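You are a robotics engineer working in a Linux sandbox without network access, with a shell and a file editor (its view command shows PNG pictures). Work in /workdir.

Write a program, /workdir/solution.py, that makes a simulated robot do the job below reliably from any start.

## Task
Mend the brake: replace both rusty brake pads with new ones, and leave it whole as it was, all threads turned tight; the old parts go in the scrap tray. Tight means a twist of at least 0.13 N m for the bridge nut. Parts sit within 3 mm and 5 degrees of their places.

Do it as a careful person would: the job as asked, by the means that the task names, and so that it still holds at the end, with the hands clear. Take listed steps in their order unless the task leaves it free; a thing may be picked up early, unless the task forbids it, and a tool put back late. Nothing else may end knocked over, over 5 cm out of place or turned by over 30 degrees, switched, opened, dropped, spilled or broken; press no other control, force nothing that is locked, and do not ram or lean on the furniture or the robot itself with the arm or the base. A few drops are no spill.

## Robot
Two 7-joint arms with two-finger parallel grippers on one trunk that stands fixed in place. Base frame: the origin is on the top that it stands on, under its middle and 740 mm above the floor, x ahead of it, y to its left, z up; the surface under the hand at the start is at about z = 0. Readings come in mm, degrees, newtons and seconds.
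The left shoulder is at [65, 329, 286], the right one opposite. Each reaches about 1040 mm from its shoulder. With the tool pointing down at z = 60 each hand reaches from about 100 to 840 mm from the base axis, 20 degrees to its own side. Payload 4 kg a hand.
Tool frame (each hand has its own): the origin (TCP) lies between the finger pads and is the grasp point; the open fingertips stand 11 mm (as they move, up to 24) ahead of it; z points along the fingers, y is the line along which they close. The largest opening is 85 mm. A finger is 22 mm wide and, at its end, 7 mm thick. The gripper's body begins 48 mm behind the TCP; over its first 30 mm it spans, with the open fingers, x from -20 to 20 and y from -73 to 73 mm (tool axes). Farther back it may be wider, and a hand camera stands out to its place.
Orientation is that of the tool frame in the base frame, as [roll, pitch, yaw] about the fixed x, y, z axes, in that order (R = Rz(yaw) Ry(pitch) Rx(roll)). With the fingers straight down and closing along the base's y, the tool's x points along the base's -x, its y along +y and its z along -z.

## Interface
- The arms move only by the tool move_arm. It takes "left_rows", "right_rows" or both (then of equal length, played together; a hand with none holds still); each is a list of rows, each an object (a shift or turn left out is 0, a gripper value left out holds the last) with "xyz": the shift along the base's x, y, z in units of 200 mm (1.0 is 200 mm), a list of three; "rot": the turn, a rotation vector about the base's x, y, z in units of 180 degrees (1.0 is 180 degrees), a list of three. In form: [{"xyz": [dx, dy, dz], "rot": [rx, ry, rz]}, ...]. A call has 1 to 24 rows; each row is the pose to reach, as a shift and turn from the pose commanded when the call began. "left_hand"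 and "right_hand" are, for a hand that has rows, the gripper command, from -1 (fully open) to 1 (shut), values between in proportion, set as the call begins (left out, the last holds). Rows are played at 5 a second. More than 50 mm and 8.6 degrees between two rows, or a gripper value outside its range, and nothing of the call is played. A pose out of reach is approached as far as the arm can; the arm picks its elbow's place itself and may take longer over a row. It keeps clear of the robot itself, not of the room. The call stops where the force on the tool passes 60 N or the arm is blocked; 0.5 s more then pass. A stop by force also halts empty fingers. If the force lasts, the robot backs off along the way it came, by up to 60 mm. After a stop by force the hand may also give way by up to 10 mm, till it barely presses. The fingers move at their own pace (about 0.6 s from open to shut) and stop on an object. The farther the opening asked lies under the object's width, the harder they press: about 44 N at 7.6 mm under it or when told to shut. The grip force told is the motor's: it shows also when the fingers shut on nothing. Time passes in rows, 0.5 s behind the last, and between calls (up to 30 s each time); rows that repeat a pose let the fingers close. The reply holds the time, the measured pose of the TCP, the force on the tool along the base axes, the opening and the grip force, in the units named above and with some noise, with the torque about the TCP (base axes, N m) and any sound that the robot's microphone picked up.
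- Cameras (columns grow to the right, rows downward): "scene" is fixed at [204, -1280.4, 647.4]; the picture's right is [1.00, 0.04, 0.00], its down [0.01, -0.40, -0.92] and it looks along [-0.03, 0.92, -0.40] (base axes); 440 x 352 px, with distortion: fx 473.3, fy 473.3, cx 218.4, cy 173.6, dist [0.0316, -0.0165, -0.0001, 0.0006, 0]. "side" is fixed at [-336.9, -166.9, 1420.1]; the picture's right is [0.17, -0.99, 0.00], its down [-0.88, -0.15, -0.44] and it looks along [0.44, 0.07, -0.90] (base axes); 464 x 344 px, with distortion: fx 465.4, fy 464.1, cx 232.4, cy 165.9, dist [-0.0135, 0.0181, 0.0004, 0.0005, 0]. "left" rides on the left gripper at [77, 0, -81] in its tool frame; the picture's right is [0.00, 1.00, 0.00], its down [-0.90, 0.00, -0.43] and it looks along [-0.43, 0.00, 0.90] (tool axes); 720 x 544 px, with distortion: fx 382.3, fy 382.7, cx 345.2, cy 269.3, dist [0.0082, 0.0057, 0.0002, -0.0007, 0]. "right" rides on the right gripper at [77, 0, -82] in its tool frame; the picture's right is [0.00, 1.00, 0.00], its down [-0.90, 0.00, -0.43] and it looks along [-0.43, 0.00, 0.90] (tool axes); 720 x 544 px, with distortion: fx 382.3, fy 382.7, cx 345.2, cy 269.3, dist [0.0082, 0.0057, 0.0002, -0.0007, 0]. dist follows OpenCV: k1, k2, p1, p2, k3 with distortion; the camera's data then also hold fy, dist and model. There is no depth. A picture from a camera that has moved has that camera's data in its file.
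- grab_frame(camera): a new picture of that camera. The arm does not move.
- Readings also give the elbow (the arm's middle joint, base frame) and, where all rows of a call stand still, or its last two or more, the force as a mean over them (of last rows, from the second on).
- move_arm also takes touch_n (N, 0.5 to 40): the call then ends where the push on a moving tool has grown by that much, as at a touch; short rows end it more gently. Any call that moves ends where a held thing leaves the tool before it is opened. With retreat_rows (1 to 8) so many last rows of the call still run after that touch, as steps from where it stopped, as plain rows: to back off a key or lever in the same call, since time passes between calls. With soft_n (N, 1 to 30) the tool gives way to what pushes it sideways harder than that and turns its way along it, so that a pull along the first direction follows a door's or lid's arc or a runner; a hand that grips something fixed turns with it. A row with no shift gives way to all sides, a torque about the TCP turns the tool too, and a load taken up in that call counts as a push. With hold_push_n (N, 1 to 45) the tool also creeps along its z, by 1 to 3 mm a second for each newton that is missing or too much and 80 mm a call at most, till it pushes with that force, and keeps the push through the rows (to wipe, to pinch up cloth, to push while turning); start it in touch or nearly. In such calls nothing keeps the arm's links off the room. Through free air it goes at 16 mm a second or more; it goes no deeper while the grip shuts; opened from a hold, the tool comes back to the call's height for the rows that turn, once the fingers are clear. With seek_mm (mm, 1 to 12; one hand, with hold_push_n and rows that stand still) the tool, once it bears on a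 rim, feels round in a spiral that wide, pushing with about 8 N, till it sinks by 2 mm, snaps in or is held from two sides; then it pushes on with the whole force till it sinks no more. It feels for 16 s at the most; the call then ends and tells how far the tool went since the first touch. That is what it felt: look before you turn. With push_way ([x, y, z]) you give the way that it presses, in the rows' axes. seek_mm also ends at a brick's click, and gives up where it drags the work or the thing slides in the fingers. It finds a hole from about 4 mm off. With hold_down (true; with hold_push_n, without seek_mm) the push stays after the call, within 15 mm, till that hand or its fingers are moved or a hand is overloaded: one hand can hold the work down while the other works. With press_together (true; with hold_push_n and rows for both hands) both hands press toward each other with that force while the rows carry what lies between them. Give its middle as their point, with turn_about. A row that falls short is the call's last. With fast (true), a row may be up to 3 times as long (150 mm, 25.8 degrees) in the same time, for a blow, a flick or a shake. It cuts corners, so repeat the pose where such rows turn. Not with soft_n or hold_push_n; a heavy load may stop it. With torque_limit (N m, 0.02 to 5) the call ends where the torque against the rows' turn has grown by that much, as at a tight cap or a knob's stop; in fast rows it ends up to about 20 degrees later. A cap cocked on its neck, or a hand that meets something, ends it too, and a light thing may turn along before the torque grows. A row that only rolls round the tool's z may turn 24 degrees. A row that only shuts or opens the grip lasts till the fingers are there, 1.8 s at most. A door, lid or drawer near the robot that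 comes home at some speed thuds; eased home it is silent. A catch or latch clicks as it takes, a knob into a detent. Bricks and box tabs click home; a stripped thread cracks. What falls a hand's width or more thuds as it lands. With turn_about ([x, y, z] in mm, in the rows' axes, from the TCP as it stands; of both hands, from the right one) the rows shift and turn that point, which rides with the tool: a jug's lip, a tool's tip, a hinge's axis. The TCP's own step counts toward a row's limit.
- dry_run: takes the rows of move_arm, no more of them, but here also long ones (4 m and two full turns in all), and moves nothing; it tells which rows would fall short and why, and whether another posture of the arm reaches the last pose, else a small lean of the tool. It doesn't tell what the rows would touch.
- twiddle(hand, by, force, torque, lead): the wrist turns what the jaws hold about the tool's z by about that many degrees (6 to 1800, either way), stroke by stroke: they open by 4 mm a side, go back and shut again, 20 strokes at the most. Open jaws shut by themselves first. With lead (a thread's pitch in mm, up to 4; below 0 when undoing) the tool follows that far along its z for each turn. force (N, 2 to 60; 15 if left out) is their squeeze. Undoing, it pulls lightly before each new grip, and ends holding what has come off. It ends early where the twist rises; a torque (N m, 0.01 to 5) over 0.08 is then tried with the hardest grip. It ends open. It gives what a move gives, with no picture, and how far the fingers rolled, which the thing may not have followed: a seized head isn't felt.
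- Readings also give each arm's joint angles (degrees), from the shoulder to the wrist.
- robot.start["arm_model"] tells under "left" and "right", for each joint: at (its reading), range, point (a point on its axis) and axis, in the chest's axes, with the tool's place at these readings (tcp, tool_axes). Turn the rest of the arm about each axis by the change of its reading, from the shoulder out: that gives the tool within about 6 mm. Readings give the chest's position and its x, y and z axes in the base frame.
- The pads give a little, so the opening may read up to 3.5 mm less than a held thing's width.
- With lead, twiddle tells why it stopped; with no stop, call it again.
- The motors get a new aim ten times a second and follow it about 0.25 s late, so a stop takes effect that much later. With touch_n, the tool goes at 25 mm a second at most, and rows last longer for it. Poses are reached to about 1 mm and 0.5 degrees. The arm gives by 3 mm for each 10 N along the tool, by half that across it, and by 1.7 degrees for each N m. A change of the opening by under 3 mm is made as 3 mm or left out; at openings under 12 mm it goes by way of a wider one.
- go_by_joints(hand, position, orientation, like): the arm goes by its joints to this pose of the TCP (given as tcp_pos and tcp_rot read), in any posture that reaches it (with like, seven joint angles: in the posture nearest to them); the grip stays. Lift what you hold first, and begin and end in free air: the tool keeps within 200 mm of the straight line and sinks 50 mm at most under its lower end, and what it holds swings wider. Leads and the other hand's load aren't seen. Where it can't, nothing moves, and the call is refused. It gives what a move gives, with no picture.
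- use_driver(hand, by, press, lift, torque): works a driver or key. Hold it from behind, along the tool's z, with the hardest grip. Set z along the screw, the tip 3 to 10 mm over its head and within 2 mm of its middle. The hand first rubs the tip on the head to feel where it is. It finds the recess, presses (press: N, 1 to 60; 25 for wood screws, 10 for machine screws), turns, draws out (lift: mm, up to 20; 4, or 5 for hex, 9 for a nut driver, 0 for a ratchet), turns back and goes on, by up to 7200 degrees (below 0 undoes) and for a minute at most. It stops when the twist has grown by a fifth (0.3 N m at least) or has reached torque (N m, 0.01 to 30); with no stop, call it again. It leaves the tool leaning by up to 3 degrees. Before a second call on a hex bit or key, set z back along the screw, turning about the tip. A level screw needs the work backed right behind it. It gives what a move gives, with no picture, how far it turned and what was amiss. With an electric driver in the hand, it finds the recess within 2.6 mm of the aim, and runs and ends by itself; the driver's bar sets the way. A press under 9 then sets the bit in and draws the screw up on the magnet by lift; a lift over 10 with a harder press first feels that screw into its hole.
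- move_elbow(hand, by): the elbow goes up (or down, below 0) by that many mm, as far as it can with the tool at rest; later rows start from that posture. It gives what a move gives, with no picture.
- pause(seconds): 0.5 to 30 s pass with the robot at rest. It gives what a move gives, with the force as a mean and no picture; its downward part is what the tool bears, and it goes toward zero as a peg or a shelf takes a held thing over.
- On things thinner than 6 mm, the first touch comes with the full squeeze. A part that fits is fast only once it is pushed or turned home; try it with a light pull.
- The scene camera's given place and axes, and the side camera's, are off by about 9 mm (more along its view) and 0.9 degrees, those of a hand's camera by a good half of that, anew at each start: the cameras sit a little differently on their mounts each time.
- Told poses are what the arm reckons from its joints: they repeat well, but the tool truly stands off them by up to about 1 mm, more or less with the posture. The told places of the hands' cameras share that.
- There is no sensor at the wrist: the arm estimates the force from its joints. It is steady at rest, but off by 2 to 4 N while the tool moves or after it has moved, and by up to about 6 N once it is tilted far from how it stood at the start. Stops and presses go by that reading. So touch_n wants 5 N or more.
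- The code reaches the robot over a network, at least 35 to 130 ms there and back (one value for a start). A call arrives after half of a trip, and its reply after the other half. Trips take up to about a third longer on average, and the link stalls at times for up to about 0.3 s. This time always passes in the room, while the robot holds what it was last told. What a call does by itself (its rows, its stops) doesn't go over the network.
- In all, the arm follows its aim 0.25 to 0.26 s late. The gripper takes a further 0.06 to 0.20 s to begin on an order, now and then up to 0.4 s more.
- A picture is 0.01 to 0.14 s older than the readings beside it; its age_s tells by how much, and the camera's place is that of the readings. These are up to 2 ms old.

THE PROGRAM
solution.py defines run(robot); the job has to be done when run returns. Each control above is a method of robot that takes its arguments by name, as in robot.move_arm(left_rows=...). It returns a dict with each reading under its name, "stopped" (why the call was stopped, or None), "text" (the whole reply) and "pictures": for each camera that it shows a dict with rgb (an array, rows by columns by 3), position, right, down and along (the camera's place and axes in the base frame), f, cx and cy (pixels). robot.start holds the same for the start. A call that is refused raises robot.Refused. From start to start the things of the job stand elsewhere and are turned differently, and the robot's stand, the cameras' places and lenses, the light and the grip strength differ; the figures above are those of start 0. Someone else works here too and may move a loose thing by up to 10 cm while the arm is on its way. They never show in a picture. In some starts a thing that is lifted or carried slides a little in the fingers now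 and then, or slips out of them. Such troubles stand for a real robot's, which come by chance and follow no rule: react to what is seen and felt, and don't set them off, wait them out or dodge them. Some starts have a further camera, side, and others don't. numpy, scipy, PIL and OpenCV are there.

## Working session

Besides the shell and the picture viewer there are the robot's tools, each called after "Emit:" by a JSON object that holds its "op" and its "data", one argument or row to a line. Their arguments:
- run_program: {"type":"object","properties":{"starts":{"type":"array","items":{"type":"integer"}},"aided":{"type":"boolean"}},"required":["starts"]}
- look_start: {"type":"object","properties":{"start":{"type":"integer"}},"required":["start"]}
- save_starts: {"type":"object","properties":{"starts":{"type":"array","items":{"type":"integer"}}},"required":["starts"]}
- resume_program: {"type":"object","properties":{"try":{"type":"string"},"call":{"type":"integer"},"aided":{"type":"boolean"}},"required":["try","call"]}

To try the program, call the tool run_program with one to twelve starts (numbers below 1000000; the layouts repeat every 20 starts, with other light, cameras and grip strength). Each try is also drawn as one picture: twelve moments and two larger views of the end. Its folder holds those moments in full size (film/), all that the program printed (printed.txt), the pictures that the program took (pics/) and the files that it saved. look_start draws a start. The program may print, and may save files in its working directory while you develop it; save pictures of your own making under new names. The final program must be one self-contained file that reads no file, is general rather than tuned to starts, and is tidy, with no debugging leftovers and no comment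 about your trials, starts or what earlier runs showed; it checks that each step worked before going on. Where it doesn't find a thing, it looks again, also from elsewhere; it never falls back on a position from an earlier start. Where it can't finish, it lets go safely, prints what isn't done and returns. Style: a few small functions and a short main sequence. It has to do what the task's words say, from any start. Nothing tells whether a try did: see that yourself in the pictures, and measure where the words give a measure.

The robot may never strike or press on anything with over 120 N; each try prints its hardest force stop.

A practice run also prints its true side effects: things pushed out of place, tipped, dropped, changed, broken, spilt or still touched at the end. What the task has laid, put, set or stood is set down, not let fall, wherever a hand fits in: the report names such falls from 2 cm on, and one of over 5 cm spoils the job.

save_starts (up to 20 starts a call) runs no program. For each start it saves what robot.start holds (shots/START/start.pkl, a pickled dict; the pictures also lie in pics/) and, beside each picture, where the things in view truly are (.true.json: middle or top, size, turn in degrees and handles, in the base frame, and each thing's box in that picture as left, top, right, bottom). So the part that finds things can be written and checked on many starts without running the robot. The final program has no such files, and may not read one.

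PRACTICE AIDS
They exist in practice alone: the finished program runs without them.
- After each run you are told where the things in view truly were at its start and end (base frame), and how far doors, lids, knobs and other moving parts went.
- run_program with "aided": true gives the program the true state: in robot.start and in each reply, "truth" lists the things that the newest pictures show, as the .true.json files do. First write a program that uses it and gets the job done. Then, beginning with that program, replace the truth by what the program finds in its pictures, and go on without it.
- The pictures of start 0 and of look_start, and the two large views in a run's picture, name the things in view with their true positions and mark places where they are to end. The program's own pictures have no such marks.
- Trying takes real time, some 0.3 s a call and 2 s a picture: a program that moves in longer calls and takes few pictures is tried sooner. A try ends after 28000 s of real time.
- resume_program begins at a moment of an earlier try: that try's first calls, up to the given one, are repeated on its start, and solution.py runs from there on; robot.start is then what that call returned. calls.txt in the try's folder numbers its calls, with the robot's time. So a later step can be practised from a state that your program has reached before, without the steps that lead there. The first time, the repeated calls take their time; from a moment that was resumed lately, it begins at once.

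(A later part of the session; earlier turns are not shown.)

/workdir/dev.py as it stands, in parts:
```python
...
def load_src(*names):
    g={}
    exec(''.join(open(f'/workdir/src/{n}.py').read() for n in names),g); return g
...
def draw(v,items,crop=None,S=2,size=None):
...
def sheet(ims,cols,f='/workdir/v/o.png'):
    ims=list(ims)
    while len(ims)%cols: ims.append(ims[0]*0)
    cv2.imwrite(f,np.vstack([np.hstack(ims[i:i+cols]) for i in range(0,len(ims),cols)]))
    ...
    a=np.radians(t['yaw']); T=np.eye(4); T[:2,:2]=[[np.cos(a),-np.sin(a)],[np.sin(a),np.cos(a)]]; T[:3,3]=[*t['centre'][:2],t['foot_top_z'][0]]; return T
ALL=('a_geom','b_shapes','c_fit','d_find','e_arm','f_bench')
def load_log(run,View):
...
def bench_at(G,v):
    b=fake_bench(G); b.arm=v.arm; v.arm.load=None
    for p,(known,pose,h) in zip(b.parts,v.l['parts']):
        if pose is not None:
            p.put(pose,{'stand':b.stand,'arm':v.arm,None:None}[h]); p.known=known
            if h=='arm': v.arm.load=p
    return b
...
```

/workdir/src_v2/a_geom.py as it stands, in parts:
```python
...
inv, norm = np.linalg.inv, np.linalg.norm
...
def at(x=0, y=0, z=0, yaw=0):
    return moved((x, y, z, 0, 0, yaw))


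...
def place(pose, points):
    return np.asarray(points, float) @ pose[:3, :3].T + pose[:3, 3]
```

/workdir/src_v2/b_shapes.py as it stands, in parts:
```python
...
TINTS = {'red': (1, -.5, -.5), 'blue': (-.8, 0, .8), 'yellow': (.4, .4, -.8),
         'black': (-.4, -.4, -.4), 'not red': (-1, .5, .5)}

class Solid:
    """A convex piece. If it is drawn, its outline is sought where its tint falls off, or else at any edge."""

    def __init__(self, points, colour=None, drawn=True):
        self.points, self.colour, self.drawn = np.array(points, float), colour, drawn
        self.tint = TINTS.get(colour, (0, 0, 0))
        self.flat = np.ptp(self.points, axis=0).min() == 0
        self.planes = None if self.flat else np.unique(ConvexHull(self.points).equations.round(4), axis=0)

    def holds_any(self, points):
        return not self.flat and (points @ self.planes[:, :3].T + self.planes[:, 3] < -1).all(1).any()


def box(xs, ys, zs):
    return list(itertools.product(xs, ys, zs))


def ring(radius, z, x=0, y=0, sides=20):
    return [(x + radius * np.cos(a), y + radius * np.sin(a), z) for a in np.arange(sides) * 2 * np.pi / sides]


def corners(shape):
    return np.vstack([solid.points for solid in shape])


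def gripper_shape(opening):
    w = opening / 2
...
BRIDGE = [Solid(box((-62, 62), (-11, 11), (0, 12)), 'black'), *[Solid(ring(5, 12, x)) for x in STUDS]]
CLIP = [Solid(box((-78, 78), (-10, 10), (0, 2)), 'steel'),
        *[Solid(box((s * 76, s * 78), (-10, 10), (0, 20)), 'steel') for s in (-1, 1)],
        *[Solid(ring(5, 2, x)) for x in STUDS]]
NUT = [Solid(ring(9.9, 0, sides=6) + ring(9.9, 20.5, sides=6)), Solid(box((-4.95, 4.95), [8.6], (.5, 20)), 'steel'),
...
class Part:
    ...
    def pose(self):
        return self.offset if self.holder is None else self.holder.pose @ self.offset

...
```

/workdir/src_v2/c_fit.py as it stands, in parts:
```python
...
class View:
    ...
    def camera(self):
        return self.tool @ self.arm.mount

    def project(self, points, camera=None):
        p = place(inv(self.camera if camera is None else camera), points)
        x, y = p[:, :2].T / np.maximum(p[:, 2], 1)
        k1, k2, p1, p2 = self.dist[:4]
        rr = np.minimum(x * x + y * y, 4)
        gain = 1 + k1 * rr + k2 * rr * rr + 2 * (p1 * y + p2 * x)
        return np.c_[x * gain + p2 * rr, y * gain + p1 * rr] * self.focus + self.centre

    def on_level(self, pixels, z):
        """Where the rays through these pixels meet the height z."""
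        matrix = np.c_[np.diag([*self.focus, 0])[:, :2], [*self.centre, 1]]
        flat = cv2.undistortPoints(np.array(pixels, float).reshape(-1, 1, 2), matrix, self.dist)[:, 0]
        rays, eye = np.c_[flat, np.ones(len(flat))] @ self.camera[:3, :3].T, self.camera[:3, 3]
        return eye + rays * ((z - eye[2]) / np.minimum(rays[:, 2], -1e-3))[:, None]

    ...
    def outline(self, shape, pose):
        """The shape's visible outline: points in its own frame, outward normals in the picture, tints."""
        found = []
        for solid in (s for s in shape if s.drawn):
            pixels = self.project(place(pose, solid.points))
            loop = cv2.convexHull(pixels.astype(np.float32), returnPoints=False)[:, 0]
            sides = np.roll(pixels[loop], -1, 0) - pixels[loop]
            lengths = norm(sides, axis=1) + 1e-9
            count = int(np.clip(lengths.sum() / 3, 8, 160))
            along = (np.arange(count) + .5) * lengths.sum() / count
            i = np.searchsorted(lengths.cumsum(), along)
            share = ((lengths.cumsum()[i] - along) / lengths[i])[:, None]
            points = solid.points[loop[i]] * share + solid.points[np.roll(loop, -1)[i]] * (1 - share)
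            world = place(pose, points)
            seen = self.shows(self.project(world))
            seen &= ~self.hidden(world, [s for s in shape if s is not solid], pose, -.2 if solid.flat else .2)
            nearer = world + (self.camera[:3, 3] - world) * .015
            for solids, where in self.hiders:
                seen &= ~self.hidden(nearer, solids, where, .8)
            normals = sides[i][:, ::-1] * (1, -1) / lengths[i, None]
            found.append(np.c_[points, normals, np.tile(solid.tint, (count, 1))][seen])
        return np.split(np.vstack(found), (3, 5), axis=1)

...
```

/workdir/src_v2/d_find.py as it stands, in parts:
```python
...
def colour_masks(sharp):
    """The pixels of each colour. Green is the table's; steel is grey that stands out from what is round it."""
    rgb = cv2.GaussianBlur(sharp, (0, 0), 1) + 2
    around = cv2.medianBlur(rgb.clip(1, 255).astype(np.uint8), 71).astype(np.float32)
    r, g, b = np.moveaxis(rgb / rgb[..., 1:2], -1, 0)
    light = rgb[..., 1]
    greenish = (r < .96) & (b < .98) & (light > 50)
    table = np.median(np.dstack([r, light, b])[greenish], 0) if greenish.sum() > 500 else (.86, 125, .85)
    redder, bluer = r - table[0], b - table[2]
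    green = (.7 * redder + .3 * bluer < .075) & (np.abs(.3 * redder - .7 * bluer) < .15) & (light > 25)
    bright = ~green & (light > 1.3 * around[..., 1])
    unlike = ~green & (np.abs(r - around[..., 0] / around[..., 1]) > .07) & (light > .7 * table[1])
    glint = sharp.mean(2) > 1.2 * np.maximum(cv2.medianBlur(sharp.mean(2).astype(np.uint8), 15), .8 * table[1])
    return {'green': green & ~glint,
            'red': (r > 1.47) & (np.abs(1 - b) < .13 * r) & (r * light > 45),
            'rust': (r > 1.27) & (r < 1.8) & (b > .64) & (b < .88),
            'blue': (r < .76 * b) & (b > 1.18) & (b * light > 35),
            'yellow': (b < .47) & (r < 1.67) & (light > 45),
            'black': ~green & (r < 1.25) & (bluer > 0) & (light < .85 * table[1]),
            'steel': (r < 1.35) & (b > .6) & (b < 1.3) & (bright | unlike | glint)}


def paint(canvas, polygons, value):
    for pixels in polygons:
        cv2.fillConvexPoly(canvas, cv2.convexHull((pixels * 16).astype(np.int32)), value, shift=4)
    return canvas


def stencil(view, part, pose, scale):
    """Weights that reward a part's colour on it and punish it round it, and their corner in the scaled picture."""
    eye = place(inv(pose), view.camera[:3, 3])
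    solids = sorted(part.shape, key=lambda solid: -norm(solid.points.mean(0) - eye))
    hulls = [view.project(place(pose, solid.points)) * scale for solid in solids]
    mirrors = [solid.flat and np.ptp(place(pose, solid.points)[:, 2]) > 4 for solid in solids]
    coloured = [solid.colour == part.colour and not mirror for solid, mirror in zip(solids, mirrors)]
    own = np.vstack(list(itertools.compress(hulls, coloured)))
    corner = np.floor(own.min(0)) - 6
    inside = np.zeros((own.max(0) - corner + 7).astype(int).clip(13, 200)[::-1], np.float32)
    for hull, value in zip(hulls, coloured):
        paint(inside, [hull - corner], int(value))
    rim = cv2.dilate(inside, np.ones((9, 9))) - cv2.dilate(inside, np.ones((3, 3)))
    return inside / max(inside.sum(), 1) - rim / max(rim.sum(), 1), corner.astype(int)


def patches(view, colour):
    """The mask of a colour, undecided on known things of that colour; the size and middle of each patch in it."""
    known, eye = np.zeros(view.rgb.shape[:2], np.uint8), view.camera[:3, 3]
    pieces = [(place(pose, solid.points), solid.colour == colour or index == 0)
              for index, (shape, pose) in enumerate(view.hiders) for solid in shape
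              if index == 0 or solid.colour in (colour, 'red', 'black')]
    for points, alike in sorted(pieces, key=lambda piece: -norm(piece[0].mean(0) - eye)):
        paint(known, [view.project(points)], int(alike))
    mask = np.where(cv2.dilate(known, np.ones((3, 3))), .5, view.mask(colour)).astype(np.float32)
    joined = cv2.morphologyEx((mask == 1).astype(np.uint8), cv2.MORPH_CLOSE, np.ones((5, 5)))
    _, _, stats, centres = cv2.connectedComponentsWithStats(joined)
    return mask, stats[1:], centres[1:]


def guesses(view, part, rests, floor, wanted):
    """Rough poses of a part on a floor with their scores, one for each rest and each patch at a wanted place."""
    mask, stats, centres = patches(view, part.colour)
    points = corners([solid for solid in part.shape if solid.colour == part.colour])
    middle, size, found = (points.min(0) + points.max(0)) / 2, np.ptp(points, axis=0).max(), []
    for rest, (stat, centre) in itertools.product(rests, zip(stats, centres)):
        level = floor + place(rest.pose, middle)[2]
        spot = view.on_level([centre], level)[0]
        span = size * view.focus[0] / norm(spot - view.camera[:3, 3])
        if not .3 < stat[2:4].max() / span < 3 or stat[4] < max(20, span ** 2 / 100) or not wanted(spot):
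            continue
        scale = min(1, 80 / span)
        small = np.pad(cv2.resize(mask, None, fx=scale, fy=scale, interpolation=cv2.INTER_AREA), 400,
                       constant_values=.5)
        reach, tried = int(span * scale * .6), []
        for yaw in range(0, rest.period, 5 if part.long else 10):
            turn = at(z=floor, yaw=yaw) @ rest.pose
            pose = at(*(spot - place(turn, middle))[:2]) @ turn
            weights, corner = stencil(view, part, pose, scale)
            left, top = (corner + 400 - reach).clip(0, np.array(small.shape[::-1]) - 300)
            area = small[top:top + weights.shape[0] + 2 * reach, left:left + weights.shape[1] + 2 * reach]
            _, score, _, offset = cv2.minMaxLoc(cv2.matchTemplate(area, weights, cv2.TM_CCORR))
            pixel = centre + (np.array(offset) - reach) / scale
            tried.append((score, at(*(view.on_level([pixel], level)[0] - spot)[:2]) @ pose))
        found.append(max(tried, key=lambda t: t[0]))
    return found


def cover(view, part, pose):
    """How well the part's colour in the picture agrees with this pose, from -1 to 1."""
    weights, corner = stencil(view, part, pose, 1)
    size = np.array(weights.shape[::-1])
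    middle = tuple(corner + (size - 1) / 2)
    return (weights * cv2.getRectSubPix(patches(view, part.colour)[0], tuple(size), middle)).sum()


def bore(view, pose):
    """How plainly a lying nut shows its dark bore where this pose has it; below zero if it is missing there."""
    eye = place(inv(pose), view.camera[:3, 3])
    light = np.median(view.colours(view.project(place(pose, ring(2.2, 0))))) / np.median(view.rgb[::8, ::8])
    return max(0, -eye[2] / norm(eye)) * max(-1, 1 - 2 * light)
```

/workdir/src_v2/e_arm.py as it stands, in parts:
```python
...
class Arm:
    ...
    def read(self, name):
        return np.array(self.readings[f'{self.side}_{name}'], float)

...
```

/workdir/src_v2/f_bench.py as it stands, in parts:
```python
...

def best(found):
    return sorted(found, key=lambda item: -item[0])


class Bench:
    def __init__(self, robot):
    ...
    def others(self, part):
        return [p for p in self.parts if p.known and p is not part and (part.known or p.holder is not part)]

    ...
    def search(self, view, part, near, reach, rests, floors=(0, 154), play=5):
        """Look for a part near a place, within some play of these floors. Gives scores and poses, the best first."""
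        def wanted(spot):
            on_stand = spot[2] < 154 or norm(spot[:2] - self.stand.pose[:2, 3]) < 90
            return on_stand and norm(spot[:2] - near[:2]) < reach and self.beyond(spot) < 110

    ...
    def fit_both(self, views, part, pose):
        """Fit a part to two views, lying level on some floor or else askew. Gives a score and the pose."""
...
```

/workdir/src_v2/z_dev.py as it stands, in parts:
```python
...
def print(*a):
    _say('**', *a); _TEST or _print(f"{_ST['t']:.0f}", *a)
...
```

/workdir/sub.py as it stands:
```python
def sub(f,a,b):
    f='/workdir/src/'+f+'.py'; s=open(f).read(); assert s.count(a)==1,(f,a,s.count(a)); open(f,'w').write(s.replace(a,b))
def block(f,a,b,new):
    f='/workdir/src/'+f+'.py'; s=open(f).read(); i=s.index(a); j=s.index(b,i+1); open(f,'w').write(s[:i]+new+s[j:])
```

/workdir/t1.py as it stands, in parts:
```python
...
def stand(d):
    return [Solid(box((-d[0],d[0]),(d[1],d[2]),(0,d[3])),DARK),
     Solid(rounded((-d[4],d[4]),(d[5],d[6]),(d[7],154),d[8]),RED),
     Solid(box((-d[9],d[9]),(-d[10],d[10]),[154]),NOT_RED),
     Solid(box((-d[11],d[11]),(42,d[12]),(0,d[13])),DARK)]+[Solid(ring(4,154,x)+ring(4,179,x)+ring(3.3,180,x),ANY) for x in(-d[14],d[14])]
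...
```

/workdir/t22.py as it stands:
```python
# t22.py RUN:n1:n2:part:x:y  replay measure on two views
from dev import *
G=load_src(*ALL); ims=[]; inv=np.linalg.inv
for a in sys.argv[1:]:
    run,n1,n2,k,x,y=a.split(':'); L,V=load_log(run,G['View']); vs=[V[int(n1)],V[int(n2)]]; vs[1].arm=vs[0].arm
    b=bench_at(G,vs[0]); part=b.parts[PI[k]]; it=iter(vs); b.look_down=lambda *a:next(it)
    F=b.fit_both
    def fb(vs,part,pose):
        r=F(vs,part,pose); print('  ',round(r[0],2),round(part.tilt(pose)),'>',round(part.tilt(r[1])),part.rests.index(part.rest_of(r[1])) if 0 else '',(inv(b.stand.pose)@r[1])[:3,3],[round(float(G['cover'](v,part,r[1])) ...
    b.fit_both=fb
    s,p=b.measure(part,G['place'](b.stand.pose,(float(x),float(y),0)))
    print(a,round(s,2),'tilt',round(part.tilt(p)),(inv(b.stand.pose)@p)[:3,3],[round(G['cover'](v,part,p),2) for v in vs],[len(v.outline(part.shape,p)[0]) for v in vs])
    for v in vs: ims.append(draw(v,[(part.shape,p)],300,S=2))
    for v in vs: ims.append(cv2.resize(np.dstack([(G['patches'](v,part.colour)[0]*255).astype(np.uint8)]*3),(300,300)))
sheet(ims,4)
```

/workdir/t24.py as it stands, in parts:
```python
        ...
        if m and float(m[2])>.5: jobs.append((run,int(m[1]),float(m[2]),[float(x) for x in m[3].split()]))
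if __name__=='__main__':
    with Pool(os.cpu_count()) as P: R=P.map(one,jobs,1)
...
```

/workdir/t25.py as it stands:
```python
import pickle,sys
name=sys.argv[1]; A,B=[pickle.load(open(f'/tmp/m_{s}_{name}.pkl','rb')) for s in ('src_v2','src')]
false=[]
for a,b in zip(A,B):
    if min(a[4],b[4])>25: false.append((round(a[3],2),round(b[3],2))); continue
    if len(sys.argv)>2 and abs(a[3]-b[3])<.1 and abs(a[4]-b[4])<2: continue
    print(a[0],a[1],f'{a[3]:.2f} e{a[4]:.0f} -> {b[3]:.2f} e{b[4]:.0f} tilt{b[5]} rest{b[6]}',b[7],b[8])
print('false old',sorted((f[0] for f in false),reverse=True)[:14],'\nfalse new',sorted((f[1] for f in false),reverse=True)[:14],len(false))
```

```bash
cd /workdir; python3 - <<'E'
from sub import *
block('d_find','def stencil(','def patches(','''def showing(solid, pose):
    """The corners of the faces that show a solid's colour. Steep faces of steel mirror what is round them."""
    if solid.colour != 'steel':
        return solid.points
    if solid.flat:
        return solid.points[:None if np.ptp(place(pose, solid.points)[:, 2]) < 4 else 0]
    faces = solid.planes[solid.planes[:, :3] @ pose[2, :3] > .4]
    return solid.points[(np.abs(solid.points @ faces[:, :3].T + faces[:, 3]) < .1).any(1)]


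def stencil(view, part, pose, scale):
    """Weights that reward a part's colour on it and punish it round it, and their corner in the scaled picture."""
    eye, layers = place(inv(pose), view.camera[:3, 3]), []
    for solid in sorted(part.shape, key=lambda solid: -norm(solid.points.mean(0) - eye)):
        layers += [(solid.points, 1), (showing(solid, pose), 2)][:1 + (solid.colour == part.colour)]
    layers = [(view.project(place(pose, points)) * scale, value) for points, value in layers if len(points)]
    own = np.vstack([pixels for pixels, value in layers if value == 2])
    corner = np.floor(own.min(0)) - 6
    canvas = np.zeros((own.max(0) - corner + 7).astype(int).clip(13, 200)[::-1], np.uint8)
    for pixels, value in layers:
        paint(canvas, [pixels - corner], value)
    inside = (canvas == 2).astype(np.float32)
    rim = cv2.dilate(inside, np.ones((9, 9))) * (cv2.dilate(canvas, np.ones((3, 3))) == 0)
    return inside / max(inside.sum(), 1) - rim / max(rim.sum(), 1), corner.astype(int)


''')
block('d_find','def cover(','def bore(','''def cover(view, part, pose):
    """How well the part's colour in the picture agrees with this pose, up to 1. Paper round it tells against it."""
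    weights, corner = stencil(view, part, pose, 1)
    size = np.array(weights.shape[::-1])
    own, pale = (cv2.getRectSubPix(mask.astype(np.float32), tuple(size), tuple(corner + (size - 1) / 2))
                 for mask in (patches(view, part.colour)[0], view.mask('pale')))
    return (weights * own + weights.clip(None, 0) * pale).sum()


''')
sub('d_find',"""            'steel': (r < 1.35)""","""            'pale': ~green & (r < 1.25) & (b > .8) & (b < 1.2) & (light > table[1]),
            'steel': (r < 1.35)""")
E
export OMP_NUM_THREADS=1 OPENBLAS_NUM_THREADS=1; time python3 t24.py src clip $(ls runs | grep -E "^0(18|19|2[0-4])_"); python3 t25.py clip
```

```text
018_start19 424 1.86 e-1 -> 1.87 e-1 tilt0 rest0 [-91, 293, 0] [0.94, 0.95]
018_start19 455 1.87 e-1 -> 1.89 e-1 tilt0 rest0 [-50, 132, 0] [0.95, 0.94]
018_start21 255 1.74 e1 -> 1.76 e1 tilt0 rest0 [-105, 277, 0] [0.95, 0.89]
018_start21 579 1.86 e1 -> 1.88 e1 tilt0 rest0 [-105, 276, 0] [0.94, 0.93]
018_start22 444 1.66 e3 -> 1.68 e3 tilt5 rest0 [-70, 82, 6] [0.96, 0.9]
021_start12 449 1.88 e1 -> 1.90 e1 tilt0 rest0 [-173, 102, 0] [0.97, 0.95]
021_start7 463 0.87 e1 -> 1.01 e1 tilt0 rest1 [-62, 216, 10] [-0.01, 0.8]
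022_start4 498 1.36 e0 -> 1.67 e0 tilt0 rest1 [-58, 105, 10] [0.98, 0.89]
022_start4 560 1.82 e1 -> 1.85 e1 tilt0 rest0 [-309, 164, 0] [0.97, 0.96]
022_start4 605 1.88 e1 -> 1.90 e1 tilt0 rest0 [-280, 170, 0] [0.97, 0.98]
022_start4 719 1.87 e0 -> 1.88 e0 tilt0 rest0 [-143, 299, 0] [0.96, 0.96]
022_start4 750 1.66 e4 -> 1.68 e4 tilt4 rest0 [-155, 298, 4] [0.97, 0.93]
022_start4 802 1.81 e0 -> 1.86 e0 tilt0 rest0 [-335, 169, 0] [0.95, 0.96]
022_start4 832 1.86 e1 -> 1.88 e1 tilt0 rest0 [-255, 162, 0] [0.96, 0.97]
022_start4 899 1.68 e4 -> 1.67 e4 tilt0 rest0 [-63, 110, 0] [0.99, 0.81]
022_start4 930 1.83 e1 -> 1.85 e1 tilt0 rest0 [-68, 102, 0] [0.96, 0.93]
022_start4 994 1.82 e0 -> 1.83 e0 tilt0 rest0 [59, 150, 0] [0.94, 0.84]
022_start4 1095 0.81 e64 -> 1.18 e7 tilt0 rest1 [32, 168, 10] [0.74, 0.49]
022_start4 1195 1.35 e1 -> 1.71 e1 tilt0 rest1 [40, 168, 10] [0.9, 0.87]
022_start4 1497 1.41 e0 -> 1.79 e0 tilt0 rest1 [39, 168, 10] [0.99, 0.89]
022_start4 1644 1.06 e1 -> 1.02 e18 tilt0 rest1 [39, 165, 10] [0.66, 0.4]
022_start4 1697 1.09 e18 -> 0.15 e78 tilt0 rest1 [112, 178, 10] [-0.04, -0.39]
022_start7 523 1.78 e0 -> 1.80 e0 tilt0 rest0 [-42, 42, 154] [0.9, 0.96]
022_start7 585 1.68 e0 -> 1.73 e0 tilt0 rest0 [-216, 229, 0] [0.98, 0.9]
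022_start7 648 1.84 e1 -> 1.86 e1 tilt0 rest0 [-119, 142, 0] [0.92, 0.92]
022_start7 679 1.16 e1 -> 1.55 e1 tilt0 rest1 [-124, 147, 10] [0.98, 0.96]
024_start26 403 1.86 e-1 -> 1.87 e-1 tilt0 rest0 [-297, 197, 0] [0.96, 0.94]
024_start30 239 0.68 e-1 -> 0.69 e-1 tilt0 rest1 [-90, -13, 164] [0.37, 0.32]
024_start30 254 1.03 e-1 -> 0.84 e-1 tilt0 rest0 [295, 117, 8] [0.4, 0.43]
024_start30 260 0.95 e-1 -> 0.79 e-1 tilt0 rest0 [280, 116, 0] [0.35, 0.31]
024_start30 296 0.00 e-1 -> 0.00 e-1 tilt0 rest0 [161, 62, 174] [-0.13, 0.0]
024_start30 466 1.04 e-1 -> 0.81 e-1 tilt0 rest0 [303, 117, 0] [0.43, 0.33]
024_start30 476 0.68 e-1 -> 1.04 e-1 tilt1 rest1 [-266, -14, 50] [0.44, 0.58]
024_start30 482 0.93 e-1 -> 0.81 e-1 tilt7 rest1 [-289, -17, 45] [0.48, 0.13]
024_start30 494 0.79 e-1 -> 1.10 e-1 tilt3 rest1 [-301, -17, 45] [0.66, 0.26]
024_start30 510 0.51 e-1 -> 0.35 e-1 tilt0 rest0 [-21, -1, 154] [0.04, 0.12]
024_start30 524 1.03 e-1 -> 1.12 e-1 tilt11 rest1 [-301, -17, 41] [0.63, 0.21]
024_start30 532 0.78 e-1 -> 0.76 e-1 tilt11 rest1 [-290, -19, 28] [0.52, 0.05]
024_start30 548 0.69 e-1 -> 0.80 e-1 tilt7 rest1 [-291, -17, 46] [0.36, 0.16]
024_start30 554 0.79 e-1 -> 0.89 e-1 tilt25 rest1 [-299, -19, 41] [0.25, 0.22]
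024_start30 573 0.94 e-1 -> 0.72 e-1 tilt0 rest0 [305, 118, 0] [0.36, 0.22]
024_start30 587 0.82 e-1 -> 0.86 e-1 tilt18 rest1 [207, -100, 12] [0.42, 0.58]
024_start30 601 1.20 e-1 -> 1.49 e-1 tilt0 rest1 [-301, -15, 52] [0.68, 0.87]
024_start30 647 0.87 e-1 -> 0.63 e-1 tilt0 rest0 [319, 117, 0] [0.4, 0.21]
024_start30 653 0.93 e-1 -> 0.63 e-1 tilt0 rest0 [292, 116, 0] [0.36, 0.34]
024_start30 663 0.83 e-1 -> 0.85 e-1 tilt5 rest1 [-262, -17, 54] [0.38, 0.33]
024_start30 669 1.00 e-1 -> 1.03 e-1 tilt20 rest1 [-299, -21, 42] [0.2, 0.42]
024_start30 706 0.95 e-1 -> 0.83 e-1 tilt10 rest0 [349, 118, 9] [0.47, 0.32]
024_start30 718 0.94 e-1 -> 1.08 e-1 tilt16 rest1 [-301, -19, 42] [0.21, 0.8]
024_start30 724 0.78 e-1 -> 1.07 e-1 tilt1 rest1 [-268, -17, 53] [0.45, 0.65]
024_start30 735 0.76 e-1 -> 0.92 e-1 tilt8 rest1 [-291, -20, 46] [0.41, 0.26]
024_start30 741 0.73 e-1 -> 0.85 e-1 tilt9 rest1 [-291, -20, 46] [0.41, 0.18]
024_start30 781 1.87 e-1 -> 1.89 e-1 tilt0 rest0 [-227, 245, 0] [0.95, 0.94]
false old [1.34, 1.16, 1.14, 1.13, 1.12, 1.12, 1.12, 1.09, 1.07, 1.06, 1.05, 1.04, 1.02, 1.01] 
false new [1.39, 0.94, 0.93, 0.91, 0.9, 0.89, 0.85, 0.83, 0.83, 0.83, 0.8, 0.8, 0.8, 0.79] 42
real	3m10.434s
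user	6m16.796s
sys	0m0.525s
```

```bash
cd /workdir; python3 - <<'E'
from sub import *
block('d_find','def guesses(','def cover(','''def guesses(view, part, rests, floor, wanted):
    """Rough poses of a part on a floor with their scores, one for each rest and each patch at a wanted place."""
    def slide(yaw):
        turn = at(z=floor, yaw=yaw) @ rest.pose
        pose = at(*(spot - place(turn, middle))[:2]) @ turn
        weights, corner = stencil(view, part, pose, scale)
        reach = int(span * scale * .6)
        left, top = (corner + 400 - reach).clip(0, np.array(small.shape[::-1]) - 300)
        area = small[top:top + weights.shape[0] + 2 * reach, left:left + weights.shape[1] + 2 * reach]
        _, score, _, offset = cv2.minMaxLoc(cv2.matchTemplate(area, weights, cv2.TM_CCORR))
        pixel = centre + (np.array(offset) - reach) / scale
        return score, at(*(view.on_level([pixel], spot[2])[0] - spot)[:2]) @ pose

    mask, stats, centres = patches(view, part.colour)
    points = corners([solid for solid in part.shape if solid.colour == part.colour])
    middle, size, found = (points.min(0) + points.max(0)) / 2, np.ptp(points, axis=0).max(), []
    for rest, (stat, centre) in itertools.product(rests, zip(stats, centres)):
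        spot = view.on_level([centre], floor + place(rest.pose, middle)[2])[0]
        span = size * view.focus[0] / norm(spot - view.camera[:3, 3])
        if .3 < stat[2:4].max() / span < 3 and stat[4] >= max(20, span ** 2 / 200) and wanted(spot):
            scale = min(1, 80 / span)
            small = np.pad(cv2.resize(mask, None, fx=scale, fy=scale, interpolation=cv2.INTER_AREA), 400,
                           constant_values=.5)
            rough = max(range(0, rest.period, 5 if part.long else 10), key=lambda yaw: slide(yaw)[0])
            turns = itertools.product(range(0, rest.period, 180), range(-2, 3))
            found.append(best(slide(rough + end + fine) for end, fine in turns)[0])
    return found


''')
sub('f_bench','''def best(found):
    return sorted(found, key=lambda item: -item[0])


''','')
sub('d_find','''def paint(canvas''','''def best(found):
    return sorted(found, key=lambda item: -item[0])


def paint(canvas''')
E
export OMP_NUM_THREADS=1 OPENBLAS_NUM_THREADS=1; python3 t22.py 024_start30:236:239:clip:-5:-2 021_start7:460:463:clip:-62:216
```

```text
   0.33 0 > 0  [ -6.63 -53.51  17.62] [0.46, -0.0]
   0.67 0 > 0  [-91.36 -13.25 164.12] [0.35, 0.32]
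   0.22 0 > 0  [-10.93   0.97 174.12] [0.11, -0.09]
   0.23 0 > 0  [-10.86   0.98 174.12] [0.11, -0.08]
   0.37 0 > 0  [-84.41 -16.11 164.12] [0.18, 0.17]
   0.31 0 > 0  [ -5.57  -6.08 154.12] [-0.12, 0.29]
   0.83 27 > 27  [ 17.62 -16.93 166.45] [0.4, -0.0]
   0.68 27 > 26  [ 12.38 -11.65 183.79] [0.26, 0.25]
   0.33 0 > 0  [ -6.63 -53.51  17.62] [0.46, -0.0]
   0.33 0 > 0  [ -6.63 -53.51  17.62] [0.46, -0.0]
   0.33 0 > 0  [ -6.63 -53.51  17.62] [0.46, -0.0]
   0.5 34 > 0  [ 31.08 -71.62  17.62] [0.05, 0.01]
024_start30:236:239:clip:-5:-2 0.67 tilt 0 [-91.36 -13.25 164.12] [np.float32(0.35), np.float32(0.32)] [181, 161]
   0.75 0 > 0  [-61.95 216.83  10.02] [-0.19, 0.7]
   0.54 0 > 0  [-61.64 216.22   0.02] [0.16, 0.17]
   0.64 0 > 0  [-60.69 224.48  20.02] [0.14, 0.19]
   -0.03 0 > 0  [ 11.   223.06  10.02] [-0.2, -0.08]
   0.75 0 > 0  [-61.95 216.83  10.02] [-0.19, 0.7]
   0.75 0 > 0  [-61.95 216.83  10.02] [-0.19, 0.7]
   0.75 0 > 0  [-61.95 216.83  10.02] [-0.19, 0.7]
   0.47 38 > 0  [-61.56 212.53  10.02] [0.44, -0.34]
   0.55 37 > 0  [-61.82 212.86  10.02] [0.58, -0.19]
   1.01 37 > 0  [-62.03 216.47  10.02] [-0.01, 0.8]
021_start7:460:463:clip:-62:216 1.01 tilt 0 [-62.03 216.47  10.02] [np.float32(-0.01), np.float32(0.8)] [152, 136]
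```

View /workdir/v/o.png

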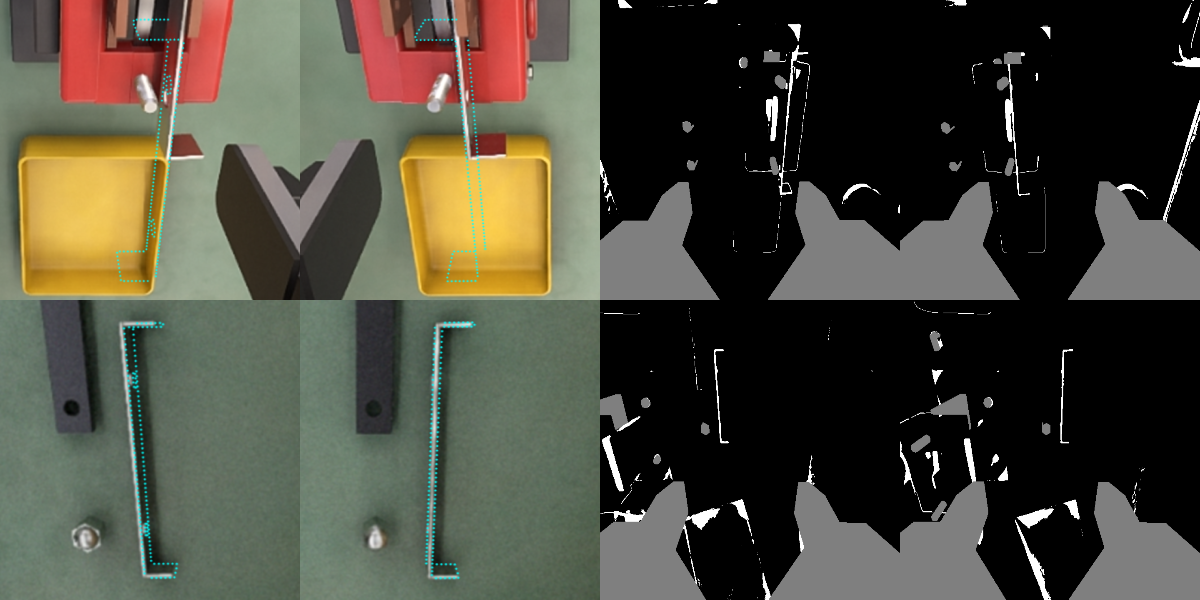

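```bash
cd /workdir; cat > t26.py <<'E'
from dev import *
G=load_src(*ALL); inv=np.linalg.inv
L,V=load_log('024_start30',G['View']); v=V[236]; b=bench_at(G,v); part=b.clip
v.hiders[1:]=[(p.body,p.pose) for p in b.others(part)]
mask,stats,centres=G['patches'](v,'steel'); print(np.c_[stats,centres][stats[:,4]>100])
for s,p in G['guesses'](v,part,part.rests[1:2],154,lambda s:True): print(round(s,2),(inv(b.stand.pose)@p)[:3,3],G['yaw_of'](inv(b.stand.pose)@p))
best=max((G['cover'](v,part,b.stand.pose@G['at'](x,y,154,yaw)@part.rests[1].pose),x,y,yaw) for x in range(-14,0,2) for y in range(-26,-14) for yaw in (-2,-1,0,1,2,178,179,180,181,182)); print(best)
p=b.stand.pose@G['at'](best[1],best[2],154,best[3])@part.rests[1].pose
print(b.fit_both([v,V[239]],part,p)[0])
sheet([draw(v,[(part.shape,p)],540,S=2),cv2.resize(np.dstack([(mask*255).astype(np.uint8)]*3),(720,540))],2)
E
python3 t26.py
```

```text
[[  43.      0.     36.     15.    356.     57.01    7.63]
 [ 249.      0.     33.      7.    191.    267.06    3.04]
 [ 451.     43.     31.     32.    471.    470.3    53.8 ]
 [ 427.     81.     77.    293.   2500.    458.74  202.51]
 [ 398.    174.     29.     83.   1562.    413.82  208.53]
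 [   0.    290.     21.     59.    472.      7.98  318.91]
 [ 583.    333.     70.     31.    562.    609.93  343.83]
 [  11.    342.     25.     27.    161.     22.3   354.61]]
0.46 [-11.56 -10.85 164.12] 0.6055086889741514
0.47 [-11.19 -11.19 164.12] -3.394491311025858
0.16 [-22.2  255.84 164.12] -8.394491311025858
0.21 [-125.32  -67.44  164.12] -47.394491311025874
(np.float32(0.6477467), -4, -21, 0)
1.1675638512786808
```

View /workdir/v/o.png

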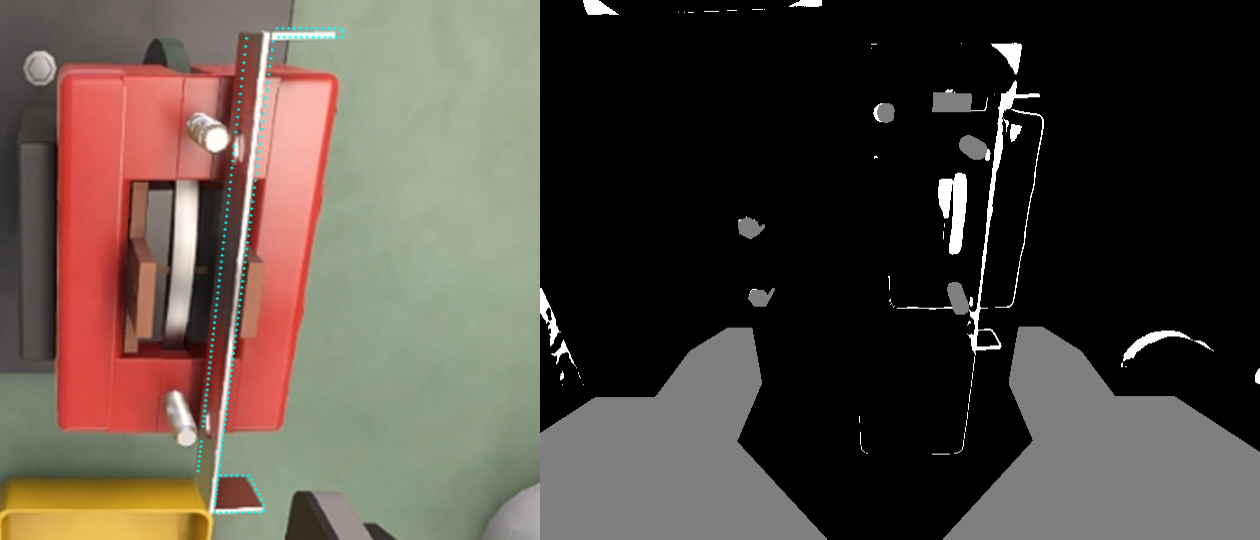

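```bash
cd /workdir; cat > t26.py <<'E'
from dev import *
G=load_src(*ALL); inv=np.linalg.inv
L,V=load_log('024_start30',G['View']); v=V[236]; b=bench_at(G,v); part=b.clip
rel=lambda p:((inv(b.stand.pose)@p)[:3,3],round(G['yaw_of'](inv(b.stand.pose)@p)))
gs=G['guesses']
def g(*a):
    r=gs(*a); print([(round(s,2),*rel(p)) for s,p in r]); return r
G['guesses']=g
for s,p in b.search(v,part,G['place'](b.stand.pose,(-5,-2,0)),60,part.rests): print(round(s,2),rel(p))
E
python3 t26.py
```

```text
[(0.41, array([-80.97, -26.35,   0.12]), -175), (0.69, array([  0.92, -55.54,  10.12]), -3), (0.41, array([-80.97, -24.35,  20.12]), -174)]
[(0.22, array([ -1.29,  -0.5 , 154.12]), -167), (0.22, array([ -1.39,  -0.37, 154.12]), -169), (0.46, array([-11.56, -10.85, 164.12]), 1), (0.47, array([-11.19, -11.19, 164.12]), -3), (0.2, array([ -3.32,   3.14, 174.12]), -165), (0.21, array([ -3.45,   1.39, 174.12]), -167)]
0.8 (array([ -4.3 , -55.13,  10.1 ]), 1)
0.59 (array([-91.43, -11.97, 164.1 ]), 179)
0.42 (array([ -8.44,   2.52, 174.17]), -163)
0.41 (array([ -8.66,   2.48, 174.18]), -163)
0.37 (array([-88.84, -18.76, 164.91]), -180)
0.25 (array([ -3.57,  -3.92, 153.47]), -175)
0.21 (array([-75.58, -30.93,   0.12]), -170)
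0.12 (array([-14.95,  -9.32, 162.69]), 0)
0.09 (array([-14.96,  -9.4 , 162.31]), 0)
-0.01 (array([-74.8 , -62.04,  10.12]), 173)
-0.02 (array([-75.75, -26.35,  20.12]), -166)
-0.06 (array([ -3.01,  -6.16, 155.95]), -179)
```

```bash
cd /workdir; python3 - <<'E'
from sub import *
block('b_shapes','class Solid:','def box(','''class Solid:
    """A convex piece. If it is drawn, its outline is sought where its tint falls off, or else at any edge.

    A narrow face that glints is drawn only while it is turned up.
    """

    def __init__(self, points, colour=None, drawn=True, glints=False):
        self.points, self.colour, self.drawn, self.glints = np.array(points, float), colour, drawn, glints
        self.tint = (.4, .4, .4) if glints else TINTS.get(colour, (0, 0, 0))
        self.flat = np.ptp(self.points, axis=0).min() == 0
        self.planes = None if self.flat else np.unique(ConvexHull(self.points).equations.round(4), axis=0)

    def holds_any(self, points):
        return not self.flat and (points @ self.planes[:, :3].T + self.planes[:, 3] < -1).all(1).any()

    def showing(self, pose):
        """The corners of the faces that show its colour. Steep faces of steel mirror what is round them instead."""
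        if self.colour != 'steel':
            return self.points
        if self.flat:
            return self.points if abs(pose[2, np.ptp(self.points, axis=0).argmin()]) > .4 else []
        faces = self.planes[self.planes[:, :3] @ pose[2, :3] > .4]
        return self.points[(np.abs(self.points @ faces[:, :3].T + faces[:, 3]) < .1).any(1)]


''')
sub('b_shapes',"""CLIP = [Solid(box((-78, 78), (-10, 10), (0, 2)), 'steel'),
        *[Solid(box((s * 76, s * 78), (-10, 10), (0, 20)), 'steel') for s in (-1, 1)],
""","""CLIP = [Solid(box((-78, 78), (-10, 10), (0, 2)), 'steel'), Solid(box((-78, 78), [10], (0, 2)), 'steel', glints=True),
        *[Solid(box((s * 76, s * 78), (-10, 10), (0, 20)), 'steel') for s in (-1, 1)],
        *[Solid(box((s * 76, s * 78), [10], (2, 20)), 'steel', glints=True) for s in (-1, 1)],
""")
block('d_find','def showing(','def stencil(','')
sub('d_find','showing(solid, pose)','solid.showing(pose)')
sub('c_fit','for solid in (s for s in shape if s.drawn):','for solid in (s for s in shape if (len(s.showing(pose)) if s.glints else s.drawn)):')
E
export OMP_NUM_THREADS=1 OPENBLAS_NUM_THREADS=1; python3 t26.py | head -6; python3 t22.py 024_start30:236:239:clip:-5:-2 021_start7:460:463:clip:-62:216 | grep start
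```

```text
[(0.41, array([-80.97, -26.35,   0.12]), -175), (0.69, array([  0.92, -55.54,  10.12]), -3), (0.42, array([-80.97, -24.35,  20.12]), -174)]
[(0.22, array([ -1.29,  -0.5 , 154.12]), -166), (0.22, array([ -1.39,  -0.37, 154.12]), -169), (0.48, array([-11.38, -10.85, 164.12]), 0), (0.48, array([-11.19, -11.19, 164.12]), -3), (0.21, array([ -5.35,   2.97, 174.12]), -164), (0.21, array([ -9.73,   0.84, 174.12]), -168)]
1.26 (array([-12.94, -10.99, 163.01]), 1)
1.23 (array([ -6.94, -53.99,  10.32]), 0)
1.19 (array([-13.84, -13.38, 161.63]), -179)
1.17 (array([-16.74, -10.  , 166.58]), 1)
024_start30:236:239:clip:-5:-2 1.36 tilt 0 [ -4.41 -10.64 164.12] [np.float32(0.67), np.float32(0.49)] [395, 392]
021_start7:460:463:clip:-62:216 1.59 tilt 0 [-62.05 214.9   10.02] [np.float32(0.96), np.float32(0.88)] [295, 278]
```

```bash
cd /workdir; export OMP_NUM_THREADS=1 OPENBLAS_NUM_THREADS=1; R=$(ls runs | grep -E "^0(18|19|2[0-4])_"); time python3 t24.py src clip $R; python3 t25.py clip d; for p in "bridge nut" bridge "rusty pad" "new pad"; do grep -hE "measure $p [0-9]" runs/0{18,19,2[0-4]}_*/trace.txt | wc -l; done
```

```text
021_start7 463 0.87 e1 -> 1.59 e1 tilt0 rest1 [-62, 215, 10] [0.96, 0.88]
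022_start4 498 1.36 e0 -> 1.84 e0 tilt0 rest1 [-57, 106, 10] [0.98, 0.95]
022_start4 1095 0.81 e64 -> 1.64 e0 tilt0 rest1 [39, 168, 10] [0.98, 0.65]
022_start4 1195 1.35 e1 -> 1.83 e0 tilt0 rest1 [39, 168, 10] [0.93, 0.94]
022_start4 1497 1.41 e0 -> 1.86 e0 tilt0 rest1 [39, 168, 10] [0.99, 0.91]
022_start4 1644 1.06 e1 -> 0.43 e101 tilt0 rest2 [135, 190, 20] [0.28, -0.04]
022_start4 1697 1.09 e18 -> 0.10 e73 tilt0 rest1 [111, 180, 10] [-0.17, -0.25]
022_start7 679 1.16 e1 -> 1.75 e0 tilt0 rest1 [-124, 146, 10] [1.0, 0.95]
024_start30 239 0.68 e-1 -> 1.36 e-1 tilt0 rest1 [-4, -11, 164] [0.67, 0.49]
024_start30 254 1.03 e-1 -> 0.81 e-1 tilt0 rest0 [295, 117, 8] [0.39, 0.37]
024_start30 260 0.95 e-1 -> 0.74 e-1 tilt0 rest0 [228, 114, 0] [0.28, 0.29]
024_start30 296 0.00 e-1 -> 0.55 e-1 tilt0 rest2 [249, 108, 20] [0.28, 0.0]
024_start30 466 1.04 e-1 -> 0.78 e-1 tilt0 rest0 [303, 117, 0] [0.43, 0.29]
024_start30 476 0.68 e-1 -> 1.60 e-1 tilt0 rest1 [-301, -15, 51] [0.62, 0.85]
024_start30 482 0.93 e-1 -> 1.59 e-1 tilt0 rest1 [-301, -15, 51] [0.62, 0.87]
024_start30 494 0.79 e-1 -> 1.56 e-1 tilt1 rest1 [-302, -16, 51] [0.64, 0.77]
024_start30 510 0.51 e-1 -> 0.35 e-1 tilt0 rest0 [-24, -2, 154] [0.04, 0.15]
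024_start30 524 1.03 e-1 -> 1.17 e-1 tilt18 rest1 [-301, -17, 54] [0.75, 0.51]
024_start30 532 0.78 e-1 -> 1.07 e-1 tilt18 rest1 [-301, -17, 54] [0.74, 0.38]
024_start30 548 0.69 e-1 -> 1.37 e-1 tilt14 rest1 [-299, -18, 51] [0.48, 0.8]
024_start30 573 0.94 e-1 -> 0.69 e-1 tilt0 rest0 [306, 118, 0] [0.34, 0.14]
024_start30 587 0.82 e-1 -> 0.62 e-1 tilt0 rest1 [232, -175, 10] [0.5, 0.3]
024_start30 601 1.20 e-1 -> 1.58 e-1 tilt0 rest1 [-301, -15, 52] [0.68, 0.88]
024_start30 647 0.87 e-1 -> 0.60 e-1 tilt0 rest0 [309, 117, 0] [0.42, 0.21]
024_start30 653 0.93 e-1 -> 0.64 e-1 tilt0 rest2 [289, 117, 20] [0.35, 0.25]
024_start30 663 0.83 e-1 -> 1.65 e-1 tilt0 rest1 [-301, -19, 51] [0.61, 0.93]
024_start30 669 1.00 e-1 -> 1.65 e-1 tilt0 rest1 [-301, -19, 54] [0.68, 0.88]
024_start30 706 0.95 e-1 -> 0.80 e-1 tilt10 rest0 [349, 117, 10] [0.48, 0.31]
024_start30 724 0.78 e-1 -> 1.60 e-1 tilt0 rest1 [-300, -18, 53] [0.63, 0.89]
024_start30 735 0.76 e-1 -> 1.48 e-1 tilt0 rest1 [-301, -18, 52] [0.53, 0.85]
024_start30 741 0.73 e-1 -> 1.51 e-1 tilt0 rest1 [-301, -18, 52] [0.55, 0.84]
false old [1.34, 1.16, 1.14, 1.13, 1.12, 1.12, 1.12, 1.09, 1.07, 1.06, 1.05, 1.04, 1.02, 1.01] 
false new [1.38, 0.92, 0.91, 0.89, 0.88, 0.83, 0.8, 0.79, 0.78, 0.78, 0.73, 0.72, 0.7, 0.69] 42
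861
152
223
57
real	3m39.114s
user	7m12.955s
sys	0m0.461s
```

```bash
cd /workdir; export OMP_NUM_THREADS=1 OPENBLAS_NUM_THREADS=1; python3 - <<'E'
s=open('t24.py').read()
s=s.replace("if __name__=='__main__':","if name!='clip': jobs=[j for r in sys.argv[3:] for J in [[j for j in jobs if j[0]==r]] for j in J[::1+len(J)//(7 if 'nut' in name else 5)]]\nif __name__=='__main__':")
open('t24.py','w').write(s)
E
R=$(ls runs | grep -E "^0(19|2[0-4])_"); for p in "bridge nut" bridge "rusty pad" "new pad"; do for s in src_v2 src; do python3 t24.py $s "$p" $R 2>&1 | tail -1; done; echo "== $p"; python3 t25.py $(echo $p | tr -d ' ') d; done
```

```text
== bridge nut
019_start13 202 1.20 e2 -> 0.94 e1 tilt0 rest0 [-48, -1, 175] [0.23, 0.36]
019_start18 842 1.38 e1 -> 0.55 e178 tilt0 rest1 [-58, 36, 16] [0.38, 0.42]
019_start21 256 1.33 e2 -> 1.37 e5 tilt0 rest1 [-51, 208, 9] [0.86, 0.44]
019_start3 1167 1.25 e4 -> 1.55 e2 tilt0 rest0 [-46, -2, 175] [0.75, 0.85]
020_start18 119 1.31 e1 -> 1.27 e4 tilt0 rest1 [-48, 216, 9] [0.72, 0.75]
020_start18 263 1.39 e0 -> 1.50 e0 tilt0 rest1 [190, 153, 9] [0.9, 0.9]
024_start27 108 1.05 e-1 -> 0.77 e-1 tilt0 rest1 [-60, -2, 162] [0.33, 0.41]
false old [0.85, 0.77, 0.74, 0.72, 0.71, 0.67, 0.66, 0.63, 0.63, 0.61, 0.6, 0.59, 0.59, 0.59] 
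false new [0.95, 0.83, 0.71, 0.7, 0.69, 0.69, 0.68, 0.67, 0.65, 0.64, 0.64, 0.63, 0.63, 0.63] 39
== bridge
false old [0.91, 0.66, 0.61, 0.59, 0.59, 0.51, 0.0] 
false new [0.39, 0.1, 0.03, 0.03, 0.0, 0.0, 0.0] 7
== rusty pad
023_start5 247 1.32 e5 -> 1.17 e2 tilt0 rest1 [-116, -28, 14] [0.63, 0.63]
023_start5 285 1.31 e9 -> 1.13 e2 tilt0 rest1 [-115, -28, 14] [0.64, 0.6]
023_start5 323 1.31 e6 -> 1.19 e2 tilt0 rest1 [-115, -28, 14] [0.63, 0.64]
023_start5 351 1.30 e7 -> 1.36 e4 tilt12 rest1 [-119, -26, 9] [0.65, 0.87]
false old [] 
false new [] 0
== new pad
023_start16 157 1.36 e1 -> 0.84 e1 tilt0 rest0 [261, 116, 8] [-0.07, 0.43]
023_start16 168 1.34 e1 -> 0.73 e1 tilt0 rest0 [246, 62, 8] [0.53, -0.18]
023_start16 656 1.40 e1 -> 0.65 e1 tilt0 rest0 [260, 118, 8] [-0.11, 0.2]
023_start2 153 1.22 e1 -> 0.93 e1 tilt0 rest0 [257, -2, 8] [0.06, 0.42]
023_start2 164 1.22 e1 -> 0.88 e1 tilt0 rest0 [263, -58, 8] [-0.11, 0.51]
023_start5 151 1.34 e1 -> 1.23 e1 tilt6 rest0 [233, 100, 9] [0.6, 0.61]
023_start5 162 1.31 e1 -> 0.97 e1 tilt0 rest0 [234, 96, 8] [0.06, 0.51]
023_start9 264 1.36 e1 -> 1.02 e1 tilt0 rest0 [232, -1, 8] [0.28, 0.41]
024_start25 27 1.41 e-1 -> 1.28 e-1 tilt0 rest0 [235, 95, 8] [0.51, 0.71]
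024_start25 38 1.35 e-1 -> 1.04 e-1 tilt0 rest0 [235, 95, 8] [0.16, 0.56]
024_start26 26 1.41 e-1 -> 1.20 e-1 tilt0 rest0 [170, -95, 8] [0.48, 0.61]
024_start27 392 1.03 e-1 -> 0.56 e-1 tilt0 rest0 [15, 9, 154] [0.46, 0.22]
024_start28 25 1.41 e-1 -> 1.02 e-1 tilt0 rest0 [220, -17, 8] [0.05, 0.6]
024_start28 36 1.46 e-1 -> 1.01 e-1 tilt0 rest0 [253, -73, 8] [0.2, 0.56]
024_start29 43 1.24 e-1 -> 1.14 e-1 tilt0 rest0 [232, -1, 8] [0.53, 0.45]
024_start30 25 1.21 e-1 -> 0.83 e-1 tilt0 rest0 [245, -92, 8] [-0.11, 0.41]
024_start30 36 1.17 e-1 -> 0.78 e-1 tilt0 rest0 [262, -146, 8] [-0.14, 0.54]
024_start31 25 1.24 e-1 -> 0.94 e-1 tilt0 rest0 [195, 104, 8] [0.32, 0.35]
024_start31 36 1.31 e-1 -> 1.07 e-1 tilt0 rest0 [193, 49, 8] [0.59, 0.2]
024_start32 25 1.19 e-1 -> 1.06 e-1 tilt0 rest0 [206, 123, 8] [0.4, 0.57]
024_start33 27 1.52 e-1 -> 0.85 e-1 tilt0 rest0 [243, 82, 8] [0.03, 0.27]
024_start33 38 1.45 e-1 -> 1.33 e-1 tilt0 rest0 [223, 29, 8] [0.76, 0.63]
024_start34 27 1.36 e-1 -> 1.14 e-1 tilt0 rest0 [201, -61, 8] [0.37, 0.48]
024_start34 38 1.49 e-1 -> 1.33 e-1 tilt0 rest0 [235, -105, 8] [0.44, 0.62]
false old [] 
false new [] 0
```

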